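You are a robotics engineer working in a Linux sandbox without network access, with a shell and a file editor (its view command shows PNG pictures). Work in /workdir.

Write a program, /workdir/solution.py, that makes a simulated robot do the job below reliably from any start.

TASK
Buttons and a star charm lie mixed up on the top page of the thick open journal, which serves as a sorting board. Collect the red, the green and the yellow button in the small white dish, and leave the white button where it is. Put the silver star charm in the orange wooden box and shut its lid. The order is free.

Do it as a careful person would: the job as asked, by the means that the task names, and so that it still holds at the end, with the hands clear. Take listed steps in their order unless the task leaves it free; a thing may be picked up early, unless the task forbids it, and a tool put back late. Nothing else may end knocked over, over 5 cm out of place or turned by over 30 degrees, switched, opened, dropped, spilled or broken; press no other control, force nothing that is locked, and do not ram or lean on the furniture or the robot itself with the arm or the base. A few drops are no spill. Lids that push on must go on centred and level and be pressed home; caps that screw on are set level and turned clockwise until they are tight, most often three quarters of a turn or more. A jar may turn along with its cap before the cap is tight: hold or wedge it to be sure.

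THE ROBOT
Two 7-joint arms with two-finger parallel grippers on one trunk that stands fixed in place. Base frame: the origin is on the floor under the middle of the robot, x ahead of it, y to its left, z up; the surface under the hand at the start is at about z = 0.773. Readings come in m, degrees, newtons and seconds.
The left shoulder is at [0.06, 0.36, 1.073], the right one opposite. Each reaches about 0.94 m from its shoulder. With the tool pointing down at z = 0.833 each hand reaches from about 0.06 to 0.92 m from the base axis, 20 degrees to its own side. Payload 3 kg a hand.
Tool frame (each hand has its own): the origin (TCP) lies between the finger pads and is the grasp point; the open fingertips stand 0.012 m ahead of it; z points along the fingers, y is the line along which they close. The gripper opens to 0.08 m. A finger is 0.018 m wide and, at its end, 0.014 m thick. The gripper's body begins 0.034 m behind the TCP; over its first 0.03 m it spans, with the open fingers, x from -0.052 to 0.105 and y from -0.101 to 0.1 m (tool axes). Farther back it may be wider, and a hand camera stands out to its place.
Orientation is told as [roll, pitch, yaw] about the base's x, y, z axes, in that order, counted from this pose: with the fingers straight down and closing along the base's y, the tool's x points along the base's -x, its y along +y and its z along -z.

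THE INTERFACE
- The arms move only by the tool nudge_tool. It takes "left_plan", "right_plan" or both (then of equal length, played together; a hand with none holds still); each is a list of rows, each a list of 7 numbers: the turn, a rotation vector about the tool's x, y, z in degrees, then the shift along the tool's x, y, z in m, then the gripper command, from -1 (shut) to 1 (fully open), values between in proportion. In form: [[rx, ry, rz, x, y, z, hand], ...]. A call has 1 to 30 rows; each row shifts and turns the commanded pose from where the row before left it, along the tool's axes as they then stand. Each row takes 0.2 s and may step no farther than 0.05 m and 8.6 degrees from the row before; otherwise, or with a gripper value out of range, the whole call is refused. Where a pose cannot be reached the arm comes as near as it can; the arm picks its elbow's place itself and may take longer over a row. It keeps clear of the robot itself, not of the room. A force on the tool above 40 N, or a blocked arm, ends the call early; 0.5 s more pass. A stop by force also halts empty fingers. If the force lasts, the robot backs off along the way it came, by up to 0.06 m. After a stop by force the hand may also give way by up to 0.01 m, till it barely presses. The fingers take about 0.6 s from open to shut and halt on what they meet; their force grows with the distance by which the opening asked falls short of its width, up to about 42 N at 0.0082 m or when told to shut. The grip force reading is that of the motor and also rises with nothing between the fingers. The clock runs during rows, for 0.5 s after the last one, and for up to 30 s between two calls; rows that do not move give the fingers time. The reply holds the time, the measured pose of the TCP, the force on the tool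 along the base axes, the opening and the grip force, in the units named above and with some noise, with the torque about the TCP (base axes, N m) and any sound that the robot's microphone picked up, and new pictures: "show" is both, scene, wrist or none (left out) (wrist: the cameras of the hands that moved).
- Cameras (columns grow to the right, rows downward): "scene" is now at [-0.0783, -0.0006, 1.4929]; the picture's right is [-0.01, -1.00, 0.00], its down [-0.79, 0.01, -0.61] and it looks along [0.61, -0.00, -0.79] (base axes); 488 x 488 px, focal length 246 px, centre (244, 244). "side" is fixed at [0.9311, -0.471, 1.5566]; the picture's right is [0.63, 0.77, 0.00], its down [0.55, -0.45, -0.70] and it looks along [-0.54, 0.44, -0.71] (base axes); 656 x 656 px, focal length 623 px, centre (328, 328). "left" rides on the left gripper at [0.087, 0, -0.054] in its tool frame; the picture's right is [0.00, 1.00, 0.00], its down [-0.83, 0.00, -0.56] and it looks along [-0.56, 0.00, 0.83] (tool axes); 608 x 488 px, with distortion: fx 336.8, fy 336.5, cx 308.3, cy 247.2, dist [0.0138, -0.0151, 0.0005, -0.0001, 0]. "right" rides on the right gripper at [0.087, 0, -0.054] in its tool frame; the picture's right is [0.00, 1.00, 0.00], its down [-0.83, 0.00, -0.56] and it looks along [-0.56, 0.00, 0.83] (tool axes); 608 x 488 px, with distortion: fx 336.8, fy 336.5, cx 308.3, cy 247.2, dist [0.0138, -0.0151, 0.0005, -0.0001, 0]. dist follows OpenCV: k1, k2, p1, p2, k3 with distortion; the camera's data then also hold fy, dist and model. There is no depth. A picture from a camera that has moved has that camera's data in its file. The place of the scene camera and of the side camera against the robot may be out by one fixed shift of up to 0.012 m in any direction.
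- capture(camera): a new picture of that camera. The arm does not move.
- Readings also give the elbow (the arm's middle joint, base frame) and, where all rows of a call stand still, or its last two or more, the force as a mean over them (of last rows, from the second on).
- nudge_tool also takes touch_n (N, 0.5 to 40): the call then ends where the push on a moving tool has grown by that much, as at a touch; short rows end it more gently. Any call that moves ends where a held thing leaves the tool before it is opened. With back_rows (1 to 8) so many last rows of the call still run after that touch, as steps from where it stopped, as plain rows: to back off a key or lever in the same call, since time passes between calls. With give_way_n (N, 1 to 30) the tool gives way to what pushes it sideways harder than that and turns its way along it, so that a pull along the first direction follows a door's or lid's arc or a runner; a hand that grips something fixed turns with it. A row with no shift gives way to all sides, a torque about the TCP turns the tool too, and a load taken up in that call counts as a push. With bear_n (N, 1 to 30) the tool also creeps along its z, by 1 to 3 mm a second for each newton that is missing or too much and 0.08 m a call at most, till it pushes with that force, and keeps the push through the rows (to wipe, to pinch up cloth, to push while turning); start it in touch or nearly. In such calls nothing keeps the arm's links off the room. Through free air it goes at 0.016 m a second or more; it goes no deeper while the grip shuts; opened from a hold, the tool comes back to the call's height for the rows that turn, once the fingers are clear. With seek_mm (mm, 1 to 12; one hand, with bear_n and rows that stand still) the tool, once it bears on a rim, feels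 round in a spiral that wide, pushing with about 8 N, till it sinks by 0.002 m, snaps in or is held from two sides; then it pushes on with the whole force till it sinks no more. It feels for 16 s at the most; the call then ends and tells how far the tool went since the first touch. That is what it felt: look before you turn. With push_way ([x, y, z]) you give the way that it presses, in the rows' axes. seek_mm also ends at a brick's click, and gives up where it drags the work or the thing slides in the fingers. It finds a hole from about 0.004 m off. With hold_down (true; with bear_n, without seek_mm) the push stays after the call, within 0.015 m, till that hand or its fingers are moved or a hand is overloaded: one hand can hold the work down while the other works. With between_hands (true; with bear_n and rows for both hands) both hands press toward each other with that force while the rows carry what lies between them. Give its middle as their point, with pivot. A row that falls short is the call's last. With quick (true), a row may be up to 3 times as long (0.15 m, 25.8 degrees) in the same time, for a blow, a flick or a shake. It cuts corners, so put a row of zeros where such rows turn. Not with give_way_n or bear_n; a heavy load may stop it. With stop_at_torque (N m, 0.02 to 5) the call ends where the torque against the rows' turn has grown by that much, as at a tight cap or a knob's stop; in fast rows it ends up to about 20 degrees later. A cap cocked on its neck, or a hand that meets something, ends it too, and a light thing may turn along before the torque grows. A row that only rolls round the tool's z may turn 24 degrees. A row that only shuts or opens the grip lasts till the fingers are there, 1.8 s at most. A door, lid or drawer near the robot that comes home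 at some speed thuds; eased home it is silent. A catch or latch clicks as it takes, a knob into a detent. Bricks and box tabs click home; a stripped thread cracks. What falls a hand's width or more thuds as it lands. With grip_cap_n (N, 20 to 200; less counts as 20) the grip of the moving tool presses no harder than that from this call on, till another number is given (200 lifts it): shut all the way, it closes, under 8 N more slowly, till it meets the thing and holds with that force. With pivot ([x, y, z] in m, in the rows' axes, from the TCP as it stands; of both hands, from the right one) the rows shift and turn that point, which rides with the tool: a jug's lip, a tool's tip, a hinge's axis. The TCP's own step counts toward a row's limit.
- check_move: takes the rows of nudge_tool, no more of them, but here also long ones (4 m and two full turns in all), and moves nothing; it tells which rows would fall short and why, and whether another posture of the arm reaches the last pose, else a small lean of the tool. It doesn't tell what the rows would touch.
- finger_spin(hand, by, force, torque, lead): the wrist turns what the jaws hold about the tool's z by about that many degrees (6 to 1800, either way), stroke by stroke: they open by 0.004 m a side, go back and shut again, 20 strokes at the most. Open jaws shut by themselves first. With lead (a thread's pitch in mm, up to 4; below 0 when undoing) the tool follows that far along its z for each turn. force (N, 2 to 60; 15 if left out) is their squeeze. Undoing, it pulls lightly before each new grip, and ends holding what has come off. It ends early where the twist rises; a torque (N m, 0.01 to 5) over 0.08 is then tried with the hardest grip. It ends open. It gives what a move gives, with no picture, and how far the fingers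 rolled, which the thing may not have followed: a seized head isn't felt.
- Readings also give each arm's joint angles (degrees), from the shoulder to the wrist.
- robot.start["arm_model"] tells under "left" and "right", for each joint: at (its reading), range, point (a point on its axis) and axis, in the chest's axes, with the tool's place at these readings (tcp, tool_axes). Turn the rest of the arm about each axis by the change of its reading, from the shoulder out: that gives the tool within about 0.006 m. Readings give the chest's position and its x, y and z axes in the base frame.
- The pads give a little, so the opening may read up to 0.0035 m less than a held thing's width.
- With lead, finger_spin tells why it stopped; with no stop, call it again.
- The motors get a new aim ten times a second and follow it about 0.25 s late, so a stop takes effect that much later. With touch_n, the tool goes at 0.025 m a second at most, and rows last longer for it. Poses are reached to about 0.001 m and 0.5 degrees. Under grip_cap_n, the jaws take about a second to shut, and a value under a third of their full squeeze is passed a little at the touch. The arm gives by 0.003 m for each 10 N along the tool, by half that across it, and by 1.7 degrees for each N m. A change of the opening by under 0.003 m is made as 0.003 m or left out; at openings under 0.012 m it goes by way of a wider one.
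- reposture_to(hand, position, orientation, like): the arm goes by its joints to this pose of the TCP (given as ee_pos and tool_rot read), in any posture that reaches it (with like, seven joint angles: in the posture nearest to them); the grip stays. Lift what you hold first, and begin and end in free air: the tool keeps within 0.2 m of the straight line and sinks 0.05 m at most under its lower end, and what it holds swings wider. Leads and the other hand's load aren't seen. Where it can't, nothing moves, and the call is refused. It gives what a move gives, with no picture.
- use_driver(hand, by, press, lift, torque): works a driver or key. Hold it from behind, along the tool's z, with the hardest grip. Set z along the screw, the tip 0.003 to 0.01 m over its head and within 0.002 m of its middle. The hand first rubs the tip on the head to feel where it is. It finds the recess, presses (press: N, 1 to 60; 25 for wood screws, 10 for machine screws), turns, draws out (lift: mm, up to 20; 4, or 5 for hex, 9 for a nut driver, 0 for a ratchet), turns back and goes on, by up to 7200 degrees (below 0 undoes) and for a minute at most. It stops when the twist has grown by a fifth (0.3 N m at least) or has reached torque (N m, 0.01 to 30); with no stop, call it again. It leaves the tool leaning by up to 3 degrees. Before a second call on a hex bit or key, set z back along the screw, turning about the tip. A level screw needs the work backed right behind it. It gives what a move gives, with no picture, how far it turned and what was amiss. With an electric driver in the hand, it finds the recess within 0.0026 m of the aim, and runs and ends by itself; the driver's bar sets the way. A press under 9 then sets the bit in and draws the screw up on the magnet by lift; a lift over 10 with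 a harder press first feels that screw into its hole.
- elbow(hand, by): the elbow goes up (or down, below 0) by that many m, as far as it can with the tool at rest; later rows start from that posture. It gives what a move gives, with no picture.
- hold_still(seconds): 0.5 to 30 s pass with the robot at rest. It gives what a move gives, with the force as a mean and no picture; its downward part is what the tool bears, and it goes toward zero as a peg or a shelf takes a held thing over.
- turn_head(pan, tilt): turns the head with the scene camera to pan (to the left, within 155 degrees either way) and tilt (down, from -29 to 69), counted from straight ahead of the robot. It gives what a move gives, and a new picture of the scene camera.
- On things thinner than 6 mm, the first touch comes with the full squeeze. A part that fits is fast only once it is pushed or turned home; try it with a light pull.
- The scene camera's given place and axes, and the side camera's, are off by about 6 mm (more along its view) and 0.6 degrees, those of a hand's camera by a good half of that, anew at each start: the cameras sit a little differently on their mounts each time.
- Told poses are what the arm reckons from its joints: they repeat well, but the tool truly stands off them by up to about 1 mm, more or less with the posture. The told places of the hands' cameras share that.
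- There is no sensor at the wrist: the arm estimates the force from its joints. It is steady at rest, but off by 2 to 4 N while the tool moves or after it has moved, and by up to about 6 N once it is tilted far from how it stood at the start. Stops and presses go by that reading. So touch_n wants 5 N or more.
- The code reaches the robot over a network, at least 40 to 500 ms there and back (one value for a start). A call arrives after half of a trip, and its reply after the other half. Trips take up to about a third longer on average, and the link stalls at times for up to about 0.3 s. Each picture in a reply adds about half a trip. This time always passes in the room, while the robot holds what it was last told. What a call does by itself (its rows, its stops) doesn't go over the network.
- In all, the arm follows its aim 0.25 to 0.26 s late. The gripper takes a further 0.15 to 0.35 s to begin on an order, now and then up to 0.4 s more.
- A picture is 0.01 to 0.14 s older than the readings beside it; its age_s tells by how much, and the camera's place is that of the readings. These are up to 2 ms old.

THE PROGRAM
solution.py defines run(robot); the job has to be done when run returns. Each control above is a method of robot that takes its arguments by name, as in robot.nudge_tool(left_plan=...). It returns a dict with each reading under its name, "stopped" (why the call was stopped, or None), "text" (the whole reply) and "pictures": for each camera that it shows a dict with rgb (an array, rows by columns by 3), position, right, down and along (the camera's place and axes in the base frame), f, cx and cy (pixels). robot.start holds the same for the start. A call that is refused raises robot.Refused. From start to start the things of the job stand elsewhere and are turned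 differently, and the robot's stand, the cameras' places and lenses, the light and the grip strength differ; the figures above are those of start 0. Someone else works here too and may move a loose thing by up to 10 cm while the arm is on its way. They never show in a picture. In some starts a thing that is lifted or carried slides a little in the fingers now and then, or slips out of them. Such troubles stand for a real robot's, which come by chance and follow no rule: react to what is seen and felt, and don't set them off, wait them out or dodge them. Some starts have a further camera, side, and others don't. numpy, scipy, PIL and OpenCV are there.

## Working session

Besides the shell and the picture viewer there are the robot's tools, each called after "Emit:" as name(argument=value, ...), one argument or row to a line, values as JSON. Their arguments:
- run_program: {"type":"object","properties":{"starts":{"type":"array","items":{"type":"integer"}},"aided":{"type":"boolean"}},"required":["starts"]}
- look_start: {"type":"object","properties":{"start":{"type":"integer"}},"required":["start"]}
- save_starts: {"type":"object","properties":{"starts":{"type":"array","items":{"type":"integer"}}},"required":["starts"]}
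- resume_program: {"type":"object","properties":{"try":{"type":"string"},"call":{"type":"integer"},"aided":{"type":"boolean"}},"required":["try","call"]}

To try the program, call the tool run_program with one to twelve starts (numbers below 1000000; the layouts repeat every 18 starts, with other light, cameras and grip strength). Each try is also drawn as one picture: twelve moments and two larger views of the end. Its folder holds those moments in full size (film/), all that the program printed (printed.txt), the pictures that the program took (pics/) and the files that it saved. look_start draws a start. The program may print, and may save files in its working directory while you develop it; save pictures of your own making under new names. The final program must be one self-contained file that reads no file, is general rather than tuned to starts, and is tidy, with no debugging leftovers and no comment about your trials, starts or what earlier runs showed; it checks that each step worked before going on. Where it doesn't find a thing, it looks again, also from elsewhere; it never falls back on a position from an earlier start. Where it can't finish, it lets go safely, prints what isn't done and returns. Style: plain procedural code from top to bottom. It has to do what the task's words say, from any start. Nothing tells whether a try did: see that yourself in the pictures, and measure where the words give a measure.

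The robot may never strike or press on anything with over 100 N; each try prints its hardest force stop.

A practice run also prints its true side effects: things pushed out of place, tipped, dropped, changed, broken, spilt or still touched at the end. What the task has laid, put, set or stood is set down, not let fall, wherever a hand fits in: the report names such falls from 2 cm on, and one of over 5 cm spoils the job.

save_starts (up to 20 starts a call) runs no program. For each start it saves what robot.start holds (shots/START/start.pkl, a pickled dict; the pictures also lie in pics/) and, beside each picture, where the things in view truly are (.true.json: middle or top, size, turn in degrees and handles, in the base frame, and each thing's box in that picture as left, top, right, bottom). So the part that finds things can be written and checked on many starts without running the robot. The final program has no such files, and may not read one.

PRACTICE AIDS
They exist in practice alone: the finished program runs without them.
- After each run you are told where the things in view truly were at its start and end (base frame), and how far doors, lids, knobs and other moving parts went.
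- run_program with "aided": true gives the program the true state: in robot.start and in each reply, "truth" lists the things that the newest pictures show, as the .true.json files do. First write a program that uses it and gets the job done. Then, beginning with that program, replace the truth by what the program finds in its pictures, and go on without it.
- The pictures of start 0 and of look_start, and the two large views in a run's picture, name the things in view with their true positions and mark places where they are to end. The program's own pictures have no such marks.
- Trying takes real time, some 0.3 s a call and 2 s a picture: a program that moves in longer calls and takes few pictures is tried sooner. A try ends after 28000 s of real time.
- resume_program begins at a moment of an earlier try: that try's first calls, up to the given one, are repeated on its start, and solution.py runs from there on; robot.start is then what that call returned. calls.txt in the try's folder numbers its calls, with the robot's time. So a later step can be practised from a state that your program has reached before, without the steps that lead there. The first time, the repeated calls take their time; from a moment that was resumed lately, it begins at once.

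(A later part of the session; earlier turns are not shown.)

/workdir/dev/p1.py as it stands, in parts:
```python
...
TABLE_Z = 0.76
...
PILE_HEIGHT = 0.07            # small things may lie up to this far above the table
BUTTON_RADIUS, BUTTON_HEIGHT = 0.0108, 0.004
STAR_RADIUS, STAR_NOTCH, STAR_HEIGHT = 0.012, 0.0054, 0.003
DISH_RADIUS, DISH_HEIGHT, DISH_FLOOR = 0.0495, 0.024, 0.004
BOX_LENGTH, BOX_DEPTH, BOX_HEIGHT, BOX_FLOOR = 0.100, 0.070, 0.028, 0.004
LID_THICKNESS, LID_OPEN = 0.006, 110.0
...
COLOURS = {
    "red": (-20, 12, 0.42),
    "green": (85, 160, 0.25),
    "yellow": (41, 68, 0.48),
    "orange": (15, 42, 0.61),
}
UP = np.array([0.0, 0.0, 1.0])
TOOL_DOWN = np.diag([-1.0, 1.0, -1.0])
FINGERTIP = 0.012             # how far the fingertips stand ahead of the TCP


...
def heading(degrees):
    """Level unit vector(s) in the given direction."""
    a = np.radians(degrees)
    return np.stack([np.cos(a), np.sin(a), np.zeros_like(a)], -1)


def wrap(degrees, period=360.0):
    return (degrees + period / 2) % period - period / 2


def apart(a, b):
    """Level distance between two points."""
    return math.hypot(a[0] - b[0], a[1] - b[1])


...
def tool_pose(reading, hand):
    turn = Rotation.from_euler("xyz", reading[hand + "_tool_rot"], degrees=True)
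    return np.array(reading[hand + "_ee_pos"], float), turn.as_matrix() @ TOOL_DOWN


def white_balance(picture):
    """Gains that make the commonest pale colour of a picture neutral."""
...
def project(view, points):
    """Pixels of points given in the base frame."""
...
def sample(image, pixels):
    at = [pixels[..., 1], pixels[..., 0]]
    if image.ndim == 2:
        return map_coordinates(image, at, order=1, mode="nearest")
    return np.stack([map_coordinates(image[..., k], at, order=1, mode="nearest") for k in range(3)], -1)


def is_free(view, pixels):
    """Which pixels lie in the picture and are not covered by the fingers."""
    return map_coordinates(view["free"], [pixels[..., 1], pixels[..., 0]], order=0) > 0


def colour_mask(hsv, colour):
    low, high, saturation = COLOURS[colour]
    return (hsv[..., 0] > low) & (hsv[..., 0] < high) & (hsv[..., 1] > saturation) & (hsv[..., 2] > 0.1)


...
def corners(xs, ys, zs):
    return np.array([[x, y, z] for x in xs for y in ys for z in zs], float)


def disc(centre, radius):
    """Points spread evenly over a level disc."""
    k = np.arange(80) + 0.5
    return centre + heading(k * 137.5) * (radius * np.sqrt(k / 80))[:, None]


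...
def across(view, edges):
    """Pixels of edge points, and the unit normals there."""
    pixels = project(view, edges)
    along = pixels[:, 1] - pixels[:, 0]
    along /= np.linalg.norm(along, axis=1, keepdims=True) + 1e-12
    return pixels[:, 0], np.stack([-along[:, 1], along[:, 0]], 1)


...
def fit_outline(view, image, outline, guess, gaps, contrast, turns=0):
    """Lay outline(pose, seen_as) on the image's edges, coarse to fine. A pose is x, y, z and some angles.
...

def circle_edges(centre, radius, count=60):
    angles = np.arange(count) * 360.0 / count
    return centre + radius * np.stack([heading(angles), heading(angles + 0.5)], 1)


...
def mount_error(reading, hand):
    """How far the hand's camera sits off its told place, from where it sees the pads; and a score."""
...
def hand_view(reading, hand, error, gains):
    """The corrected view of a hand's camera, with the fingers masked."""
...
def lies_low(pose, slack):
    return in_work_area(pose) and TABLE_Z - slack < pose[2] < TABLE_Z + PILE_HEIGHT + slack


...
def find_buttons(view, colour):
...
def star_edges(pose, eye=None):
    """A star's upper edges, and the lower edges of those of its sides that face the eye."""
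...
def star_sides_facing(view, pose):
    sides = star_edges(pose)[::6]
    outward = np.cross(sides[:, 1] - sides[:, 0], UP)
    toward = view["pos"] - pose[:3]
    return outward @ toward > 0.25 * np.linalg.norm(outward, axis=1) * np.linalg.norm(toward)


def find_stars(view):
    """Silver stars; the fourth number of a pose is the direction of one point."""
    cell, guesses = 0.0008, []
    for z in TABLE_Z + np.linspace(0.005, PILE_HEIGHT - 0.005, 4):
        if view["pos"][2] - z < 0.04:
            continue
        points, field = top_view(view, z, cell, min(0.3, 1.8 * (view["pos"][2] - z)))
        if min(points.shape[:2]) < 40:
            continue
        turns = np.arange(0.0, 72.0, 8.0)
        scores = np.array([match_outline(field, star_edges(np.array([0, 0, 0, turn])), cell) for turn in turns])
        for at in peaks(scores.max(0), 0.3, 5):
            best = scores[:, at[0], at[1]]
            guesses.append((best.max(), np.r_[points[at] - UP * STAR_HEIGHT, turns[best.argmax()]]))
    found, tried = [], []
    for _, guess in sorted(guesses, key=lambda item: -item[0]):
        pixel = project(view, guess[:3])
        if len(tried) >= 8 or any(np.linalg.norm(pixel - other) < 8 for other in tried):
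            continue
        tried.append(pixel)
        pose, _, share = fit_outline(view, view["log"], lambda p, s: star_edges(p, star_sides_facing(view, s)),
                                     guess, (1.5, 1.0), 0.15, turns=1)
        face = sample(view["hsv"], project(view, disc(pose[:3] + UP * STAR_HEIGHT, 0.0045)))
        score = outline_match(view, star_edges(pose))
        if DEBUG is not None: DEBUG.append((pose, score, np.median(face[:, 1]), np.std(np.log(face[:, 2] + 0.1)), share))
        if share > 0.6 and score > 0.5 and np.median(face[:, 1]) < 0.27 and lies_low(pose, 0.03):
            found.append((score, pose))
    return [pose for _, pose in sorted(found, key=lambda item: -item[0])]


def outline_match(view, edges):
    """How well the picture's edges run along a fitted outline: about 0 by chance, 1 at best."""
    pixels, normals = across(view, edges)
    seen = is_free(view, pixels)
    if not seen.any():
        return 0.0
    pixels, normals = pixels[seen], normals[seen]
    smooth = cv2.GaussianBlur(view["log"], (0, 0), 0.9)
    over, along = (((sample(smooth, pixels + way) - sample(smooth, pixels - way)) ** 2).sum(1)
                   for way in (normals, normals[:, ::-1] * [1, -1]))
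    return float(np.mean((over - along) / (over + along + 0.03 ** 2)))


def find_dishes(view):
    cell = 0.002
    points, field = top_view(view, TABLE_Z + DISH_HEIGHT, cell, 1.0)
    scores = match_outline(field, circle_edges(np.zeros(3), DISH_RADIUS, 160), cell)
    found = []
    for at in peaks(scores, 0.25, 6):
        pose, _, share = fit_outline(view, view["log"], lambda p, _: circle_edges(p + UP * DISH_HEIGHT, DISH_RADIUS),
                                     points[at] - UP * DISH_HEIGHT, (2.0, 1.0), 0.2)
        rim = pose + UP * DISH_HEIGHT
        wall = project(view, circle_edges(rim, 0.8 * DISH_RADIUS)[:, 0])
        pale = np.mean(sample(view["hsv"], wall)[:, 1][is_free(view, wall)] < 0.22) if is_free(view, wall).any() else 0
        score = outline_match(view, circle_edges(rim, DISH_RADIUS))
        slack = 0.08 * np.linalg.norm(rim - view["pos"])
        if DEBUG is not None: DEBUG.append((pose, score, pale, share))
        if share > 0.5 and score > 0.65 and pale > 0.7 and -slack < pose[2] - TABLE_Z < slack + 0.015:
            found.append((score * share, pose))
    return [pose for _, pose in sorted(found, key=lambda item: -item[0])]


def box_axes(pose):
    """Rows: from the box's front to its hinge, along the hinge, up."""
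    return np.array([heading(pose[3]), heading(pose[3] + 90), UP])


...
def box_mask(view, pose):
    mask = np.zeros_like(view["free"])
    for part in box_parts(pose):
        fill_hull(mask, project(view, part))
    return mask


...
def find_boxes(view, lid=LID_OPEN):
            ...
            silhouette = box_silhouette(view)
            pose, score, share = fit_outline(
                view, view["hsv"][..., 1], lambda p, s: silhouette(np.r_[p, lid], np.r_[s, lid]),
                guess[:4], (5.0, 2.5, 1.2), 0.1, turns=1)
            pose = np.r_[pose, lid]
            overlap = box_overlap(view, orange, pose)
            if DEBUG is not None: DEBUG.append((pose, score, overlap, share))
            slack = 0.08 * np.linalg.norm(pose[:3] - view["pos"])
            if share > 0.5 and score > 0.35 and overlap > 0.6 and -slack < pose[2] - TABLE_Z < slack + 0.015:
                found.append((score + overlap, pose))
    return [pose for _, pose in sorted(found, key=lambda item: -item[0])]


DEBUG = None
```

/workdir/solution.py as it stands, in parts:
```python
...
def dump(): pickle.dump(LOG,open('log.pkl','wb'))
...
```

```bash
cd /workdir
python3 - <<'E'
s=open('/workdir/dev/p1.py').read()
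s=s.replace('0.0495, 0.024, 0.004','0.050, 0.0255, 0.004')
s=s.replace('share > 0.5 and score > 0.65 and pale','share > 0.5 and score > 0.84 and pale')
s=s.replace('score > 0.35 and overlap > 0.6','score > 0.5 and overlap > 0.7')
s=s.replace('"green": (85, 160, 0.25)','"green": (85, 150, 0.25)')
s=s.replace('STAR_HEIGHT = 0.012, 0.0054, 0.003','STAR_HEIGHT = 0.0119, 0.0055, 0.003')
a=s.index('        face = sample(view["hsv"], project(view, disc(pose[:3] + UP * STAR_HEIGHT')
b=s.index('def outline_match')
s=s[:a]+'''        score = star_score(view, pose)
        if share > 0.6 and score > 0.45 and lies_low(pose, 0.03):
            found.append((score, pose))
    return [pose for _, pose in sorted(found, key=lambda item: -item[0])]


'''+s[b:]
s=s.replace('''        pose, _, share = fit_outline(view, view["log"], lambda p, s: star_edges(p, star_sides_facing(view, s)),
                                     guess, (1.5, 1.0), 0.15, turns=1)
''','''        pose, _, share = fit_star(view, guess)
''')
s=s.replace('''def find_stars(view):''','''def fit_star(view, guess):
    return fit_outline(view, view["log"], lambda p, s: star_edges(p, star_sides_facing(view, s)),
                       guess, (1.5, 1.0), 0.15, turns=1)


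def star_score(view, pose):
    """How much this looks like the silver star: all ten edges, and an even face without colour."""
    top = pose[:3] + UP * STAR_HEIGHT
    face = project(view, np.r_[disc(top, 0.0045), top + 0.007 * heading(pose[3] + 72.0 * np.arange(5)).repeat(8, 0)])
    hue, saturation, value = sample(view["hsv"], face).T
    ground = sample(view["hsv"], project(view, circle_edges(top, 0.0135)[:, 0]))
    on_blue = np.mean((ground[:, 0] > 190) & (ground[:, 0] < 260) & (ground[:, 1] > 0.25)) > 0.6
    printed = on_blue and 20 < np.median(hue) < 80 and np.median(saturation) > 0.06
    sides = np.sort(outline_match(view, star_edges(pose)).reshape(10, -1).mean(1))
    uneven = np.std(np.log(value + 0.1))
    if DEBUG is not None: DEBUG.append((pose, (sides.mean() + sides[:4].mean()) / 2 - 2 * uneven, np.median(saturation), uneven, printed))
    if printed or np.median(saturation) > 0.27:
        return 0.0
    return (sides.mean() + sides[:4].mean()) / 2 - 2 * uneven


def find_stars(view):''')
a=s.index('def outline_match'); b=s.index('def find_dishes')
s=s[:a]+s[b:]
s=s.replace('''def circle_edges(''','''def outline_match(view, edges):
    """For each edge point, how well the picture's edge runs along it: about 0 by chance, 1 at best."""
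    pixels, normals = across(view, edges)
    smooth = cv2.GaussianBlur(view["log"], (0, 0), 0.9)
    over, along = (((sample(smooth, pixels + way) - sample(smooth, pixels - way)) ** 2).sum(1)
                   for way in (normals, normals[:, ::-1] * [1, -1]))
    return (over - along) / (over + along + 0.03 ** 2) * is_free(view, pixels)


def circle_edges(''')
s=s.replace("score = outline_match(view, circle_edges(rim, DISH_RADIUS))","score = outline_match(view, circle_edges(rim, DISH_RADIUS)).mean() / max(share, 0.3)")
open('/workdir/dev/p1.py','w').write(s)
E
cat > dev/p2.py <<'E'
def find(view, thing):
    """Poses of "star", "dish", "box" or the button of a colour."""
    if thing in COLOURS:
        return find_buttons(view, thing)
    return {"star": find_stars, "dish": find_dishes, "box": find_boxes}[thing](view)


def at_level(view, pose, z):
    """The pose slid along the line of sight to a level that is known better."""
    ray = pose[:3] - view["pos"]
    return np.r_[view["pos"] + ray * (z - view["pos"][2]) / ray[2], pose[3:]]


def buttons_in_dish(view, dish):
    """Colour and place of each button that shows in the dish."""
    grid = np.mgrid[-0.042:0.042:0.001, -0.042:0.042:0.001].reshape(2, -1).T
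    grid = grid[np.linalg.norm(grid, axis=1) < 0.042]
    points = dish[:3] + np.c_[grid, np.full(len(grid), DISH_FLOOR + BUTTON_HEIGHT)]
    pixels = project(view, points)
    hsv, free = sample(view["hsv"], np.round(pixels)), is_free(view, pixels)
    patches = {colour: points[colour_mask(hsv, colour) & free] for colour in BUTTONS}
    return {colour: patch.mean(0) for colour, patch in patches.items() if len(patch) > 60}


# ---------------------------------------------------------------- the arms
# A hand's posture: place of the TCP, yaw, and lean (a level vector, in degrees, toward which the fingers point).

def orientation(yaw, lean):
    turn = Rotation.from_rotvec(np.cross(lean, UP), degrees=True) * Rotation.from_euler("z", yaw, degrees=True)
    return turn.as_matrix() @ TOOL_DOWN


def pitched(yaw, pitch):
    """The lean that raises the camera's side of the hand and keeps both fingertips equally high."""
    return -pitch * heading(yaw)


def describe_arm(start, hand):
    """What the planning needs to know about an arm and its camera."""
    model = start["arm_model"][hand]
    shoulder, elbow, wrist = (np.array(model["point"][k]) for k in (1, 3, 5))
    fingers = np.array(model["axis"][6]) * np.sign(np.dot(model["axis"][6], model["tcp"] - wrist))
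    length = (model["tcp"] - wrist) @ fingers
    error, score = mount_error(start, hand)
    return {
        "shoulder": start["chest position"] + shoulder @ np.array(start["chest axes"]),
        "span": np.linalg.norm(elbow - shoulder) + np.linalg.norm(wrist - elbow),
        "hand_length": length,
        "wrist_offset": np.linalg.norm(model["tcp"] - wrist - length * fingers),
        "yaw_per_roll": -np.sign(np.dot(model["axis"][6], fingers)),
        "roll_range": np.array(model["range"][6]),
        "opening": start[hand + "_gripper_width"],
        "error": error,
        "error_score": score,
        "gains": white_balance(start["pictures"][hand]),
    }


def bearing(arm, point):
    return math.degrees(math.atan2(point[1] - arm["shoulder"][1], point[0] - arm["shoulder"][0]))


def yaw_range(arm, point):
    low, high = np.sort(arm["yaw_per_roll"] * arm["roll_range"]) + bearing(arm, point)
    return low + 10, high - 10


def nearest_yaw(arm, point, wanted):
    """The yaw within the wrist's range that comes nearest to the wanted direction."""
    low, high = yaw_range(arm, point)
    return float(np.clip((low + high) / 2 + wrap(wanted - (low + high) / 2), low, high))


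def stretch(arm, point, lean):
    """How far the wrist would be from the shoulder, less the arm's span."""
    fingers = orientation(0, lean)[:, 2]
    out = heading(bearing(arm, point))
    out = out - fingers * (out @ fingers)
    wrist = point - arm["hand_length"] * fingers - arm["wrist_offset"] * out / np.linalg.norm(out)
    return np.linalg.norm(wrist - arm["shoulder"]) - arm["span"]


def least_pitch(arm, point, yaw):
    """The smallest pitch with which the hand reaches the point at this yaw, or None."""
    return next((p for p in range(0, 33, 2) if stretch(arm, point, pitched(yaw, p)) < -0.013), None)


def posture(state, hand):
    arm, reading = state["arms"][hand], state["reading"]
    position, axes = tool_pose(reading, hand)
    level = axes[:, 2] * [1, 1, 0]
    size = np.linalg.norm(level)
    lean = level * math.degrees(math.asin(min(size, 1.0))) / max(size, 1e-9)
    turn = TOOL_DOWN @ orientation(0, lean).T @ axes @ TOOL_DOWN
    about = bearing(arm, position) + arm["yaw_per_roll"] * reading[hand + "_joint angles"][6]
    return position, about + wrap(math.degrees(math.atan2(turn[1, 0], turn[0, 0])) - about), lean


def move(state, hand, stops, step=0.04, look=False, **options):
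    """Go through the stops (place, yaw, lean, opening) in straight lines. False if the robot stopped early."""
    arm = state["arms"][hand]
    last = posture(state, hand) + (stops[0][3],)
    position, axes = tool_pose(state["reading"], hand)
    rows = []
    for stop in stops:
        turn = abs(stop[1] - last[1]) + np.linalg.norm(stop[2] - last[2])
        count = max(1, math.ceil(np.linalg.norm(stop[0] - last[0]) / step), math.ceil(turn / 7.5))
        for k in range(1, count + 1):
            place, yaw, lean, opening = (a + (b - a) * k / count for a, b in zip(last, stop))
            aimed = orientation(yaw, lean)
            rows.append([*Rotation.from_matrix(axes.T @ aimed).as_rotvec(degrees=True),
                         *(axes.T @ (place - position)), np.clip(2 * opening / FULL_OPENING - 1, -1, 1)])
            position, axes = place, aimed
        last = stop
    if look:
        rows += [[0.0] * 6 + rows[-1][6:]] * 2
    rows = np.array(rows).tolist()
    for first in range(0, len(rows), 30):
        plan = {hand + "_plan": rows[first:first + 30]}
        if look and first + 30 >= len(rows):
            plan["show"] = "wrist"
        state["reading"] = state["robot"].nudge_tool(**plan, **options)
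        arm["opening"] = last[3]
        if state["reading"]["stopped"]:
            return False
    return True


def view_of(state, hand):
    """The hand camera's view from where it is now."""
    arm, reading = state["arms"][hand], state["reading"]
    if hand not in (reading.get("pictures") or {}):
        state["reading"] = reading = {**reading, **state["robot"].capture(camera=hand)}
    return hand_view(reading, hand, arm["error"], arm["gains"])


def set_opening(state, hand, opening):
    state["arms"][hand]["opening"] = opening
    row = [0.0] * 6 + [2 * opening / FULL_OPENING - 1]
    state["reading"] = state["robot"].nudge_tool(**{hand + "_plan": [row]})


def holds(state, hand):
    """Whether the shut fingers have a button or the star between them."""
    return state["arms"][hand]["opening"] == 0 and 0.010 < state["reading"][hand + "_gripper_width"] < 0.027


def clear_height(state):
    """The lowest z of the TCP at which the hand passes over the journal and the box."""
    if state["lid_shut"]:
        return TABLE_Z + PILE_HEIGHT + FINGERTIP + 0.015
    return TABLE_Z + BOX_HEIGHT + BOX_DEPTH + FINGERTIP + 0.02


def travel(state, hand, place, yaw, lean=LEVEL, opening=None, look=False):
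    """Go to a posture: up first and down last, unless it is close by."""
    now, now_yaw, now_lean = posture(state, hand)
    held = state["arms"][hand]["opening"]
    opening = held if opening is None else opening
    stops = []
    if apart(now, place) > 0.025 or abs(yaw - now_yaw) > 20:
        clear = clear_height(state)
        if now[2] < clear:
            stops.append((np.r_[now[:2], clear], now_yaw, now_lean, held))
        if place[2] < clear:
            stops.append((np.r_[place[:2], clear], yaw, lean, opening))
    return move(state, hand, stops + [(place, yaw, lean, opening)], look=look)


def feel_down(state, hand, place, yaw, lean=LEVEL, look=False):
    """Go slowly to the place; True if something was touched on the way."""
    stop = (place, yaw, lean, state["arms"][hand]["opening"])
    return not move(state, hand, [stop], step=0.003, look=look, touch_n=6)


def park(state, hand):
    """Take the hand out of the way, to its own side."""
    shoulder = state["arms"][hand]["shoulder"]
    place = shoulder + [0.30, math.copysign(0.12, shoulder[1]), 0.0]
    now, yaw, lean = posture(state, hand)
    if np.linalg.norm(now - place) > 0.03:
        opening = state["arms"][hand]["opening"]
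        up = np.r_[now[:2], max(now[2], HIGH_Z)]
        move(state, hand, [(up, yaw, lean, opening), (place, 0.0, LEVEL, opening)])


def use(state, hand):
    """Make room for this hand."""
    park(state, "left" if hand == "right" else "right")
    return hand


def nearer_hand(state, *points):
    return min(HANDS, key=lambda hand: max(apart(state["arms"][hand]["shoulder"], p) for p in points))


# ---------------------------------------------------------------- looking

def survey(state):
    """Look over the table with both hands, and note the dish, the box and the buttons."""
    views = [view_of(state, hand) for hand in HANDS]
    for hand in HANDS:
        arm = state["arms"][hand]
        place = np.array([0.42, math.copysign(0.22, arm["shoulder"][1]), TABLE_Z + 0.36])
        move(state, hand, [(place, 0.0, -14 * heading(0), FULL_OPENING)], look=True)
        view_of(state, hand)
        error, score = mount_error(state["reading"], hand)
        if score > arm["error_score"]:
            arm.update(error=error, error_score=score)
        views.append(view_of(state, hand))
    for thing in ("dish", "box") + BUTTONS:
        seen = [(np.linalg.norm(pose[:3] - view["pos"]), pose) for view in views for pose in find(view, thing)[:1]]
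        if seen:
            state["places"][thing] = min(seen, key=lambda item: item[0])[1]


def look_from_above(state, hand, point, wanted_yaw=None, z=None):
    """A view of the point from over it, or from as near as the arm comes."""
    arm = state["arms"][hand]
    place = np.r_[point[:2], HIGH_Z if z is None else z]
    while stretch(arm, place, LEVEL) > -0.02:
        place -= 0.01 * heading(bearing(arm, place))
    if wanted_yaw is None and apart(place, point) > 0.03:
        wanted_yaw = bearing(arm, place)
    yaw = posture(state, hand)[1]
    yaw = np.clip(yaw, *yaw_range(arm, place)) if wanted_yaw is None else nearest_yaw(arm, place, wanted_yaw)
    travel(state, hand, place, yaw, opening=None if holds(state, hand) else OPENING, look=True)
    return view_of(state, hand)


def spot(state, view, thing):
    """The thing's pose in this view, or None. Of several, the one nearest to where it was."""
    known = state["places"].get(thing)
    poses = [pose for pose in find(view, thing) if all(apart(pose, p) > 0.012 for p in state["decoys"][thing])]
    if not poses:
        return None
    state["places"][thing] = poses[0] if known is None else min(poses, key=lambda pose: apart(pose, known))
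    return state["places"][thing]


def search(state, thing, hand=None):
    """Look for the thing where it was, then round there, then all over the table. Gives pose and view."""
    places = state["places"]
    on_page = [places[name] for name in BUTTONS if name in places and places[name][2] > TABLE_Z + 0.01]
    if thing in places:
        near = places[thing][:2]
    elif thing not in ("dish", "box") and on_page:
        near = np.mean(on_page, 0)[:2]
    else:
        near = np.array([0.55, 0.0])
    grid = [np.array([x, y]) for x in (0.30, 0.48, 0.66) for y in (-0.48, -0.24, 0.0, 0.24, 0.48)]
    looks = [(near, None), (near - [0.10, 0], 0), (near + [0.04, 0], 180), (near - [0, 0.05], 90), (near + [0, 0.05], -90)]
    looks += [(point, 0) for point in sorted(grid, key=lambda point: apart(point + [0.05, 0], near))]
    for point, yaw in looks:
        looker = hand or nearer_hand(state, point)
        if hand and apart(state["arms"][hand]["shoulder"], point) > 0.85:
            continue
        view = look_from_above(state, use(state, looker), np.maximum(point, [0.26, -1]), yaw)
        pose = spot(state, view, thing)
        if pose is not None:
            return pose, view
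    return None, None


# ---------------------------------------------------------------- picking up

def grasp_place(pose, yaw, pitch):
    """The TCP's place when the fingertips rest on the surface on both sides of the thing."""
    axes = orientation(yaw, pitched(yaw, pitch))
    low_corner = axes @ [-0.009, 0, FINGERTIP]
    return pose[:3] - low_corner + heading(yaw) * (0.009 - 0.005 * min(pitch / 16, 1))


def clutter(view, pose, yaw):
    """How much the ground under the two fingers differs from the ground right round the thing."""
    ring = project(view, circle_edges(pose[:3], 0.017)[:, 0])
    ground = np.median(sample(view["log"], ring), 0)
    worst = 0.0
    for side in (1, -1):
        foot = corners(np.linspace(-0.011, 0.011, 8), side * np.linspace(0.017, 0.036, 8), (0.002,))
        pixels = project(view, pose[:3] + foot @ np.array([heading(yaw), heading(yaw + 90), UP]))
        change = sample(view["log"], pixels) - ground
        differs = np.linalg.norm(change - 0.7 * change.mean(1, keepdims=True), axis=1)
        worst = max(worst, np.mean(np.minimum(differs / 0.2, 1) * is_free(view, pixels)))
    return worst


def choose_grasp(state, hand, thing, pose, view):
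    """Yaw and pitch that reach the thing, with room for the fingers and little turning; or None."""
    arm = state["arms"][hand]
    low, high = yaw_range(arm, pose)
    now = posture(state, hand)[1]
    # The star is held with one point against one pad and the two opposite points against the other.
    first, every = (pose[3] + 90, 36) if thing == "star" else (now, 12)
    options = []
    for yaw in np.arange(low + (first - low) % every, high, every):
        pitch = least_pitch(arm, pose[:3] + UP * FINGERTIP, yaw)
        if pitch is not None:
            failed = sum(apart(pose, p) < 0.01 and abs(wrap(yaw - y, 180)) < 30 for p, y in state["misses"])
            cost = pitch / 10 + abs(yaw - now) / 200 + 4 * clutter(view, pose, yaw) + 3 * failed
            options.append((cost, yaw, pitch))
    return min(options)[1:] if options else None


def close_in(state, hand, thing, pose, view):
    """Bring the open fingers just over the thing, looking at each step. Gives pose, view, yaw and pitch."""
    height = 0.075
    for _ in range(6):
        grasp = choose_grasp(state, hand, thing, pose, view)
        if grasp is None:
            return None
        yaw, pitch = grasp
        place = grasp_place(pose, yaw, pitch) + UP * height
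        travel(state, hand, place, yaw, pitched(yaw, pitch), OPENING, look=True)
        view, before = view_of(state, hand), pose
        pose = spot(state, view, thing)
        if pose is None:
            return None
        steady = apart(at_level(view, pose, before[2]), before) < 0.012 and abs(pose[2] - before[2]) < 0.02
        if steady and height < 0.05:
            if thing == "star":
                yaw += wrap(pose[3] + 90 - yaw, 36)
            return pose, view, yaw, pitch
        height = 0.03 if steady else 0.075
    return None


def between_fingers(view, thing, pose):
    """The thing's pose as seen with the fingertips down beside it, or None."""
    if thing == "star":
        seen = fit_star(view, pose)[0]
        return seen if star_score(view, seen) > 0.4 else None
    return next((seen for seen in find_buttons(view, thing) if apart(seen, pose) < 0.03), None)


def pick_up(state, hand, thing, pose, view):
    """Take the thing from where it lies. True if it is in the fingers."""
    closed_in = close_in(state, hand, thing, pose, view)
    if closed_in is None:
        return False
    pose, view, yaw, pitch = closed_in
    lean = pitched(yaw, pitch)
    state["misses"].append((pose, yaw))
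    for _ in range(3):
        place = grasp_place(pose, yaw, pitch)
        move(state, hand, [(place + UP * 0.012, yaw, lean, OPENING)], step=0.01)
        touched = feel_down(state, hand, place - UP * 0.012, yaw, lean, look=True)
        rise = posture(state, hand)[0][2] - place[2]
        if not touched or rise > 0.007:
            return False
        pose = at_level(view, pose, pose[2] + rise)
        low_view = view_of(state, hand)
        seen = between_fingers(low_view, thing, pose)
        if seen is not None:
            pose, view = at_level(low_view, seen, pose[2]), low_view
        off = grasp_place(pose, yaw, pitch) - posture(state, hand)[0]
        LOG(f"touch {thing} rise {rise*1e3:.1f} seen {seen is not None} off {off @ heading(yaw)*1e3:.1f} {off @ heading(yaw + 90)*1e3:.1f} yaw {yaw:.0f} pitch {pitch} pose {pose.round(4)}")
        if abs(off @ heading(yaw)) < 0.002 and abs(off @ heading(yaw + 90)) < 0.004:
            break
        move(state, hand, [(posture(state, hand)[0] + UP * 0.008, yaw, lean, OPENING)])
    else:
        return False
    set_opening(state, hand, 0.0)
    if holds(state, hand):
        move(state, hand, [(posture(state, hand)[0] + UP * 0.025, yaw, lean, 0.0)], step=0.01)
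    LOG(f"grip {state['reading'][hand + '_gripper_width']}")
    if not holds(state, hand):
        return False
    state["misses"].pop()
    return True


# ---------------------------------------------------------------- putting down

def let_go(state, hand):
    """Open just enough to free what is held, and rise straight up."""
    opening = state["reading"][hand + "_gripper_width"] + 0.008
    set_opening(state, hand, opening)
    place, yaw, lean = posture(state, hand)
    move(state, hand, [(place + UP * 0.03, yaw, lean, opening)], step=0.015)


def hover_over(state, hand, thing, z, yaw_for):
    """With something in the fingers, come to rest over the dish or the box. Gives its pose and the view."""
    arm = state["arms"][hand]
    for _ in range(6):
        before = state["places"][thing]
        yaw = yaw_for(before)
        if stretch(arm, np.r_[before[:2], TABLE_Z + FINGERTIP], LEVEL) > -0.003:
            break
        travel(state, hand, np.r_[before[:2], z], yaw, look=True)
        if not holds(state, hand):
            break
        view = view_of(state, hand)
        pose = spot(state, view, thing)
        if pose is None:
            if search(state, thing, hand)[0] is None:
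                break
        elif apart(pose, before) < 0.025 and abs(yaw_for(pose) - yaw) < 15:
            return pose, view
    return None, None


def put_in_dish(state, hand):
    """Set the held button down on a free part of the dish's floor."""
    arm = state["arms"][hand]
    for _ in range(3):
        dish, view = hover_over(state, hand, "dish", clear_height(state),
                                lambda pose: np.clip(posture(state, hand)[1], *yaw_range(arm, pose)))
        if dish is None:
            return False
        others, now, options = buttons_in_dish(view, dish).values(), posture(state, hand)[1], []
        for yaw in np.arange(*yaw_range(arm, dish), 10):
            for side in (1, -1):
                point = dish + side * 0.0135 * heading(yaw)
                crowding = sum(abs(apart(point, other) - 0.0245) for other in others)
                options.append((200 * crowding + abs(yaw - now) / 200, yaw, tuple(point)))
        _, yaw, point = min(options)
        place = np.array(point) + UP * (DISH_FLOOR + FINGERTIP + 0.0055)
        move(state, hand, [(np.r_[place[:2], dish[2] + DISH_HEIGHT + FINGERTIP + 0.012], yaw, LEVEL, 0.0)], step=0.02)
        if holds(state, hand):
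            feel_down(state, hand, place, yaw, look=True)
        if not holds(state, hand):
            return False
        view = view_of(state, hand)
        rim = circle_edges(dish + UP * DISH_HEIGHT, 0.85 * DISH_RADIUS)[:, 0]
        pixels = project(view, rim)
        pale = np.mean(sample(view["hsv"], pixels[is_free(view, pixels)])[:, 1] < 0.28)
        LOG(f"dish {dish.round(4)} rise {(posture(state, hand)[0][2] - place[2])*1e3:.1f} pale {pale:.2f}")
        if pale > 0.8 and posture(state, hand)[0][2] < place[2] + 0.01:
            let_go(state, hand)
            return True
        move(state, hand, [(np.r_[place[:2], clear_height(state)], yaw, LEVEL, 0.0)])
    return False


def put_in_box(state, hand):
    """Set the held star down in the box, with the hand's flat side toward the open lid."""
    arm = state["arms"][hand]
    for _ in range(3):
        box, view = hover_over(state, hand, "box", clear_height(state) + 0.01,
                               lambda pose: nearest_yaw(arm, pose, pose[3]))
        if box is None:
            return False
        yaw = nearest_yaw(arm, box, box[3])
        place = box[:3] - 0.012 * heading(box[3]) + UP * (BOX_FLOOR + FINGERTIP + 0.0045)
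        move(state, hand, [(np.r_[place[:2], posture(state, hand)[0][2] - 0.01], yaw, LEVEL, 0.0),
                           (place + UP * 0.05, yaw, LEVEL, 0.0)], step=0.02)
        if holds(state, hand):
            feel_down(state, hand, place, yaw, look=True)
        if not holds(state, hand):
            return False
        view = view_of(state, hand)
        orange = colour_mask(view["hsv"], "orange")[(box_mask(view, box) & view["free"]) > 0].mean()
        LOG(f"box {box.round(4)} yaw {yaw:.0f} rise {(posture(state, hand)[0][2] - place[2])*1e3:.1f} orange {orange:.2f}")
        if orange > 0.8 and posture(state, hand)[0][2] < place[2] + 0.012:
            let_go(state, hand)
            return True
        move(state, hand, [(np.r_[place[:2], clear_height(state)], yaw, LEVEL, 0.0)])
    return False


def put_aside(state, hand):
    """Set down what is still held where it was picked up, or else where the hand is."""
    place, yaw, lean = posture(state, hand)
    if "picked" in state["arms"][hand]:
        place, yaw, lean = state["arms"][hand]["picked"]
        travel(state, hand, place + UP * 0.03, yaw, lean)
    feel_down(state, hand, np.r_[place[:2], TABLE_Z + FINGERTIP - 0.005], yaw, lean)
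    let_go(state, hand)


# ---------------------------------------------------------------- the steps of the job

def carry(state, hand, thing, pose, view, put):
    """Pick the thing up and put it down; note where to look for it afterwards."""
    if pick_up(state, use(state, hand), thing, pose, view):
        state["arms"][hand]["picked"] = posture(state, hand)
        done = put(state, hand)
        LOG(f"put {thing} {done} at {posture(state, hand)[0]}")
        if not done and holds(state, hand):
            put_aside(state, hand)
        state["places"][thing] = np.r_[posture(state, hand)[0][:2], TABLE_Z]
        return done
    LOG(f"pick {thing} failed")
    set_opening(state, hand, OPENING)
    place, yaw, lean = posture(state, hand)
    move(state, hand, [(np.r_[place[:2], max(place[2], clear_height(state))], yaw, lean, OPENING)])
    return False


def in_box(box, pose):
    ahead, along, _ = box_axes(box) @ (pose[:3] - box[:3])
    return abs(ahead) < BOX_DEPTH / 2 - 0.008 and abs(along) < BOX_LENGTH / 2 - 0.008


def star_hand(state, star, box):
    """The hand that best reaches both the star and the box, and can face the lid."""
    def cost(hand):
        arm = state["arms"][hand]
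        far = max(stretch(arm, np.r_[p[:2], p[2] + FINGERTIP], LEVEL) for p in (star, box))
        askew = abs(wrap(nearest_yaw(arm, box, box[3]) - box[3]))
        return askew / 10 + 100 * max(far + 0.015, 0) + apart(arm["shoulder"], box)
    return min(HANDS, key=cost)


def star_seen_in_box(state, hand):
    """Look into the box, from two heights if need be."""
    for z in (clear_height(state), clear_height(state) + 0.05):
        box = state["places"]["box"]
        view = look_from_above(state, hand, box[:3] + 0.03 * heading(box[3]), box[3], z)
        box = spot(state, view, "box")
        if box is not None and any(in_box(box, at_level(view, pose, box[2] + BOX_FLOOR)) for pose in find_stars(view)):
            return True
    return False


def box_the_star(state):
    for _ in range(ATTEMPTS):
        if "box" not in state["places"] and search(state, "box")[0] is None:
            return False
        star, view = search(state, "star")
        if star is None:
            return False
        box = state["places"]["box"]
        hand = star_hand(state, star, box)
        if in_box(box, at_level(view, star, box[2] + BOX_FLOOR)) or carry(state, hand, "star", star, view, put_in_box):
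            if star_seen_in_box(state, use(state, hand)):
                return True
    return False


def lid_stops(box, yaw):
    """The way that brings the lid down between the fingers: the rear one tips it, the front one lowers it."""
    back, along, _ = box_axes(box)
    hinge = box[:3] + back * BOX_DEPTH / 2 + UP * BOX_HEIGHT - 0.012 * along     # beside the clasp

    def stop(front_finger, tip_height, opening):
        return hinge - back * (front_finger - opening / 2) + UP * (tip_height + FINGERTIP), yaw, LEVEL, opening

    stops = [stop(0.0, 0.085, 0.048), stop(0.0, 0.050, 0.048), stop(0.012, 0.050, 0.026)]
    for angle, opening in ((55, 0.026), (45, 0.032), (37, 0.042), (30, 0.054), (23, 0.068), (15, 0.08), (0, 0.08)):
        edge = BOX_DEPTH * heading(angle)
        stops.append(stop(edge[0], max(edge[1] - 0.011, 0.002), opening))
    return stops + [stop(BOX_DEPTH + 0.004, 0.002, 0.08)]


def shut_lid(state):
    for _ in range(3):
        hand = use(state, state["box_hand"] if "box_hand" in state else nearer_hand(state, state["places"]["box"]))
        arm, box = state["arms"][hand], state["places"]["box"]
        low, high = yaw_range(arm, box)
        now = posture(state, hand)[1]
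        yaw = min((y for y in box[3] + 90 + 180 * np.arange(-4, 4) if low <= y <= high), key=lambda y: abs(y - now))
        stops = lid_stops(box, yaw)
        travel(state, hand, stops[0][0] + UP * 0.01, yaw, opening=stops[0][3], look=True)
        view = view_of(state, hand)
        seen = spot(state, view, "box")
        LOG(f"lid box {None if seen is None else seen.round(4)} was {box.round(4)}")
        if seen is None or apart(seen, box) > 0.01 or abs(wrap(seen[3] - box[3])) > 8:
            if seen is None and search(state, "box")[0] is None:
                return False
            continue
        stops = lid_stops(box, yaw)
        move(state, hand, stops[:1])
        if feel_down(state, hand, stops[1][0], yaw):
            continue
        move(state, hand, stops[1:4], step=0.006)
        move(state, hand, stops[3:], step=0.002)
        top = box[:3] - 0.015 * heading(box[3]) + UP * (BOX_HEIGHT + LID_THICKNESS + FINGERTIP)
        move(state, hand, [(posture(state, hand)[0] + UP * 0.03, yaw, LEVEL, FULL_OPENING)], step=0.015)
        set_opening(state, hand, 0.0)
        move(state, hand, [(top + UP * 0.015, yaw, LEVEL, 0.0)])
        touched = feel_down(state, hand, top - UP * 0.006, yaw)
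        rise = posture(state, hand)[0][2] - top[2]
        LOG(f"lid touched {touched} rise {rise*1e3:.1f}")
        if touched and abs(rise) < 0.004:
            state["lid_shut"] = True
            return True
    return False


def look_into_dish(state, hand):
    """The buttons that lie in the dish, or None if there is no dish to be found."""
    for _ in range(3):
        if "dish" in state["places"]:
            before = state["places"]["dish"]
            view = look_from_above(state, use(state, hand), before, z=clear_height(state) + 0.02)
            dish = spot(state, view, "dish")
            if dish is not None and apart(dish, before) < 0.03:
                return buttons_in_dish(view, dish)
            if dish is not None:
                continue
        if search(state, "dish")[0] is None:
            break
    return None


def collect_buttons(state):
    """Gives the colours that are not in the dish at the end."""
    if "dish" not in state["places"] and search(state, "dish")[0] is None:
        return list(BUTTONS)
    tries, inside = dict.fromkeys(BUTTONS, 0), {}
    while True:
        wanted = [colour for colour in BUTTONS if colour not in inside and tries[colour] < ATTEMPTS]
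        if not wanted:
            return [colour for colour in BUTTONS if colour not in inside]
        colour, dish = wanted[0], state["places"]["dish"]
        tries[colour] += 1
        hand = nearer_hand(state, dish, state["places"].get(colour, dish))
        pose, view = search(state, colour)
        if pose is None:
            tries[colour] = ATTEMPTS
            continue
        hand = nearer_hand(state, pose, dish)
        if apart(pose, dish) < DISH_RADIUS - 0.008 or carry(state, hand, colour, pose, view, put_in_dish):
            inside = look_into_dish(state, hand) or {}
            LOG(f"inside {inside}")


def run(robot):
    state = {
        "robot": robot,
        "reading": robot.start,
        "arms": {hand: describe_arm(robot.start, hand) for hand in HANDS},
        "places": {},
        "decoys": {thing: [] for thing in ("star", "dish", "box") + BUTTONS},
        "misses": [],
        "lid_shut": False,
    }
    survey(state)
    LOG(f"survey {state['places']}")
    left_undone = []
    if not box_the_star(state):
        left_undone.append("the star is not in the box, and the lid is open")
    elif not shut_lid(state):
        left_undone.append("the lid is not shut")
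    left_undone += [f"the {colour} button is not in the dish" for colour in collect_buttons(state)]
    for hand in HANDS:
        park(state, hand)
    print("Not done: " + "; ".join(left_undone) + "." if left_undone else "Done.")
E
cat > dev/wrap.py <<'E'


# ---- dev wrapper
import pickle as _pk, time as _time
_TR=[]; _CALLS=[]
def LOG(s): _TR.append(str(s))
class _R:
    def __init__(s,r): s.r=r; s.start=r.start; s.Refused=r.Refused; s.n=0
    def __getattr__(s,name):
        def f(**k):
            out=getattr(s.r,name)(**k); s.n+=1
            _CALLS.append((name,k,{a:(b if a!='pictures' else {c:dict(p,rgb=cv2.imencode('.png',p['rgb'])[1]) for c,p in (b or {}).items()}) for a,b in out.items()}))
            h='left' if 'left_plan' in k or k.get('camera')=='left' else 'right'
            snd=[l for l in out['text'].split('\n') if l.startswith('heard')]
            _TR.append(f"  [{s.n}] {name[:5]} {h} n{len(k.get(h+'_plan',[]))} t{out.get('t')} {out.get(h+'_ee_pos')} {out.get(h+'_tool_rot')} w{out.get(h+'_gripper_width')} {'PIC' if out.get('pictures') else ''} {snd or ''} {(out.get('stopped') or '')[:90]}")
            return out
        return f
_run=run
def run(robot):
    try: _run(_R(robot))
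    finally:
        open('trace.txt','w').write('\n'.join(_TR)+'\n'); _pk.dump((robot.start,_CALLS),open('calls.pkl','wb'))
E
cat > dev/build.sh <<'E'
#!/bin/bash
cd /workdir
if [ "$1" = final ]; then
  (sed '/^DEBUG = None/d' dev/p1.py; cat dev/p2.py) | grep -v -E '^\s*(LOG\(|if DEBUG is not None)' | cat -s | python3 -c "
import sys,re
s=sys.stdin.read()
s=re.sub(r'\n+(def |# -----)',r'\n\n\n\1',s)
s=re.sub(r'(\n#[^\n]*)\n\n\ndef ',r'\1\n\ndef ',s)
sys.stdout.write(s)" > solution.py
else
  cat dev/p1.py <(echo; echo) dev/p2.py dev/wrap.py $2 > solution.py
fi
python3 -c "import ast;ast.parse(open('/workdir/solution.py').read())"
E
chmod +x dev/build.sh
python3 - <<'E'
s=open('/workdir/dev/p1.py').read()
s=s.replace('''FINGERTIP = 0.012             # how far the fingertips stand ahead of the TCP
''','''LEVEL = np.zeros(3)           # no lean
FINGERTIP = 0.012             # how far the fingertips stand ahead of the TCP
FULL_OPENING = 0.08
OPENING = 0.036               # leaves room on both sides of a button or the star
HIGH_Z = TABLE_Z + 0.22       # the TCP is above everything that stands on the table
HANDS = ("left", "right")
BUTTONS = ("red", "green", "yellow")
ATTEMPTS = 7
''')
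open('/workdir/dev/p1.py','w').write(s)
E
dev/build.sh dev; python3 dev/tv.py s | cut -c1-170 | grep -E "star_|red_|flip|yel_hi|surv" | head -22; df -h . | tail -1
```

```text
 survey     [] [[0.7599999904632568, 0.07999999821186066, 0.019999999552965164], [0.3700000047683716, 0.6899999976158142, 0.019999999552965164], [0.3499999940395355, 0.73
 survey     [] [[0.5099999904632568, 0.44999998807907104, 0.009999999776482582], [0.4399999976158142, 0.6100000143051147, 0.009999999776482582], [0.3499999940395355, 0.05
 red_high   ['[ 5.6  4.5 -8.2 53.6]'] [[0.5699999928474426, 0.019999999552965164, 0.009999999776482582], [0.20999999344348907, 0.33000001311302185, 0.019999999552965164],
 red_hover  ['[-1.9 -0.4  2.8 53.7]'] [[0.6700000166893005, 0.05000000074505806, 0.009999999776482582], [0.12999999523162842, 0.15000000596046448, 0.05000000074505806], [
 flip_high  ['[-0.3  0.4  2.1 53.7]'] [[0.75, 0.009999999776482582, 0.019999999552965164], [0.6000000238418579, 0.11999999731779099, 0.019999999552965164], [0.23000000417
 yel_high   [] [[0.3100000023841858, 0.10999999940395355, 0.029999999329447746], [0.14000000059604645, 0.3199999928474426, 0.03999999910593033], [-0.009999999776482582, 0
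 star_high  ['[  4.8  -3.5 -12.   53.9]'] [[0.75, 0.10000000149011612, 0.019999999552965164], [0.23000000417232513, 0.20000000298023224, 0.05000000074505806], [0.18999999
 star_mid   ['[ 1.8 -6.1 -8.2 54. ]'] [[0.8600000143051147, 0.10999999940395355, 0.029999999329447746], [0.23000000417232513, 0.05000000074505806, 0.07000000029802322], [
 star_hover ['[ 0.3  1.   0.9 53.9]'] [[0.7200000286102295, 0.09000000357627869, 0.03999999910593033], [0.20999999344348907, 0.10000000149011612, 0.03999999910593033], [0
 survey     [] [[0.6600000262260437, 0.07999999821186066, 0.019999999552965164], [0.38999998569488525, 0.38999998569488525, 0.03999999910593033], [0.11999999731779099, 0.
 survey     [] [[0.49000000953674316, 0.6600000262260437, 0.019999999552965164], [0.4000000059604645, 0.5899999737739563, 0.019999999552965164], [0.07000000029802322, 0.0
 red_high   ['[  6.7   6.8 -10.5  53.8]'] [[0.5299999713897705, 0.029999999329447746, 0.009999999776482582], [0.11999999731779099, 0.20999999344348907, 0.0599999986588954
 red_hover  ['[-2.7 -0.1  3.6 54.3]'] [[0.6499999761581421, 0.05999999865889549, 0.009999999776482582], [0.25, 0.23000000417232513, 0.05000000074505806], [0.1599999964237
 flip_high  ['[-1.8  2.5 -5.8 54.2]'] [[0.8500000238418579, 0.029999999329447746, 0.019999999552965164], [0.6700000166893005, 0.10999999940395355, 0.019999999552965164], 
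 yel_high   [] [[0.2199999988079071, 0.23999999463558197, 0.07000000029802322], [0.2199999988079071, 0.3199999928474426, 0.05000000074505806], [0.14000000059604645, 0.349
 star_high  ['[  5.9  -3.4 -14.   54.2]'] [[0.699999988079071, 0.10000000149011612, 0.019999999552965164], [0.2800000011920929, 0.20999999344348907, 0.029999999329447746]
 star_mid   ['[ 1.3 -6.1 -8.5 54.2]'] [[0.8399999737739563, 0.09000000357627869, 0.029999999329447746], [0.1899999976158142, 0.20999999344348907, 0.05000000074505806], [0
 star_hover ['[-0.3  0.6  0.1 54.3]'] [[0.5799999833106995, 0.07999999821186066, 0.03999999910593033], [0.25999999046325684, 0.07000000029802322, 0.03999999910593033], [0
 survey     [] [[0.7699999809265137, 0.09000000357627869, 0.019999999552965164], [0.25, 0.23999999463558197, 0.10000000149011612], [0.09000000357627869, 0.129999995231628
 survey     [] [[0.5400000214576721, 0.3799999952316284, 0.009999999776482582], [0.49000000953674316, 0.6299999952316284, 0.019999999552965164], [0.14000000059604645, 0.0
 red_high   ['[-3.1 -1.   6.5 54. ]'] [[0.4699999988079071, 0.019999999552965164, 0.009999999776482582], [0.20999999344348907, 0.20999999344348907, 0.019999999552965164],
 red_hover  ['[-2.2 -0.1  3.1 53.7]'] [[0.7300000190734863, 0.07000000029802322, 0.009999999776482582], [0.23000000417232513, 0.2199999988079071, 0.03999999910593033], [0
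/dev/vda        252G  1.9G   80G   3% /
```

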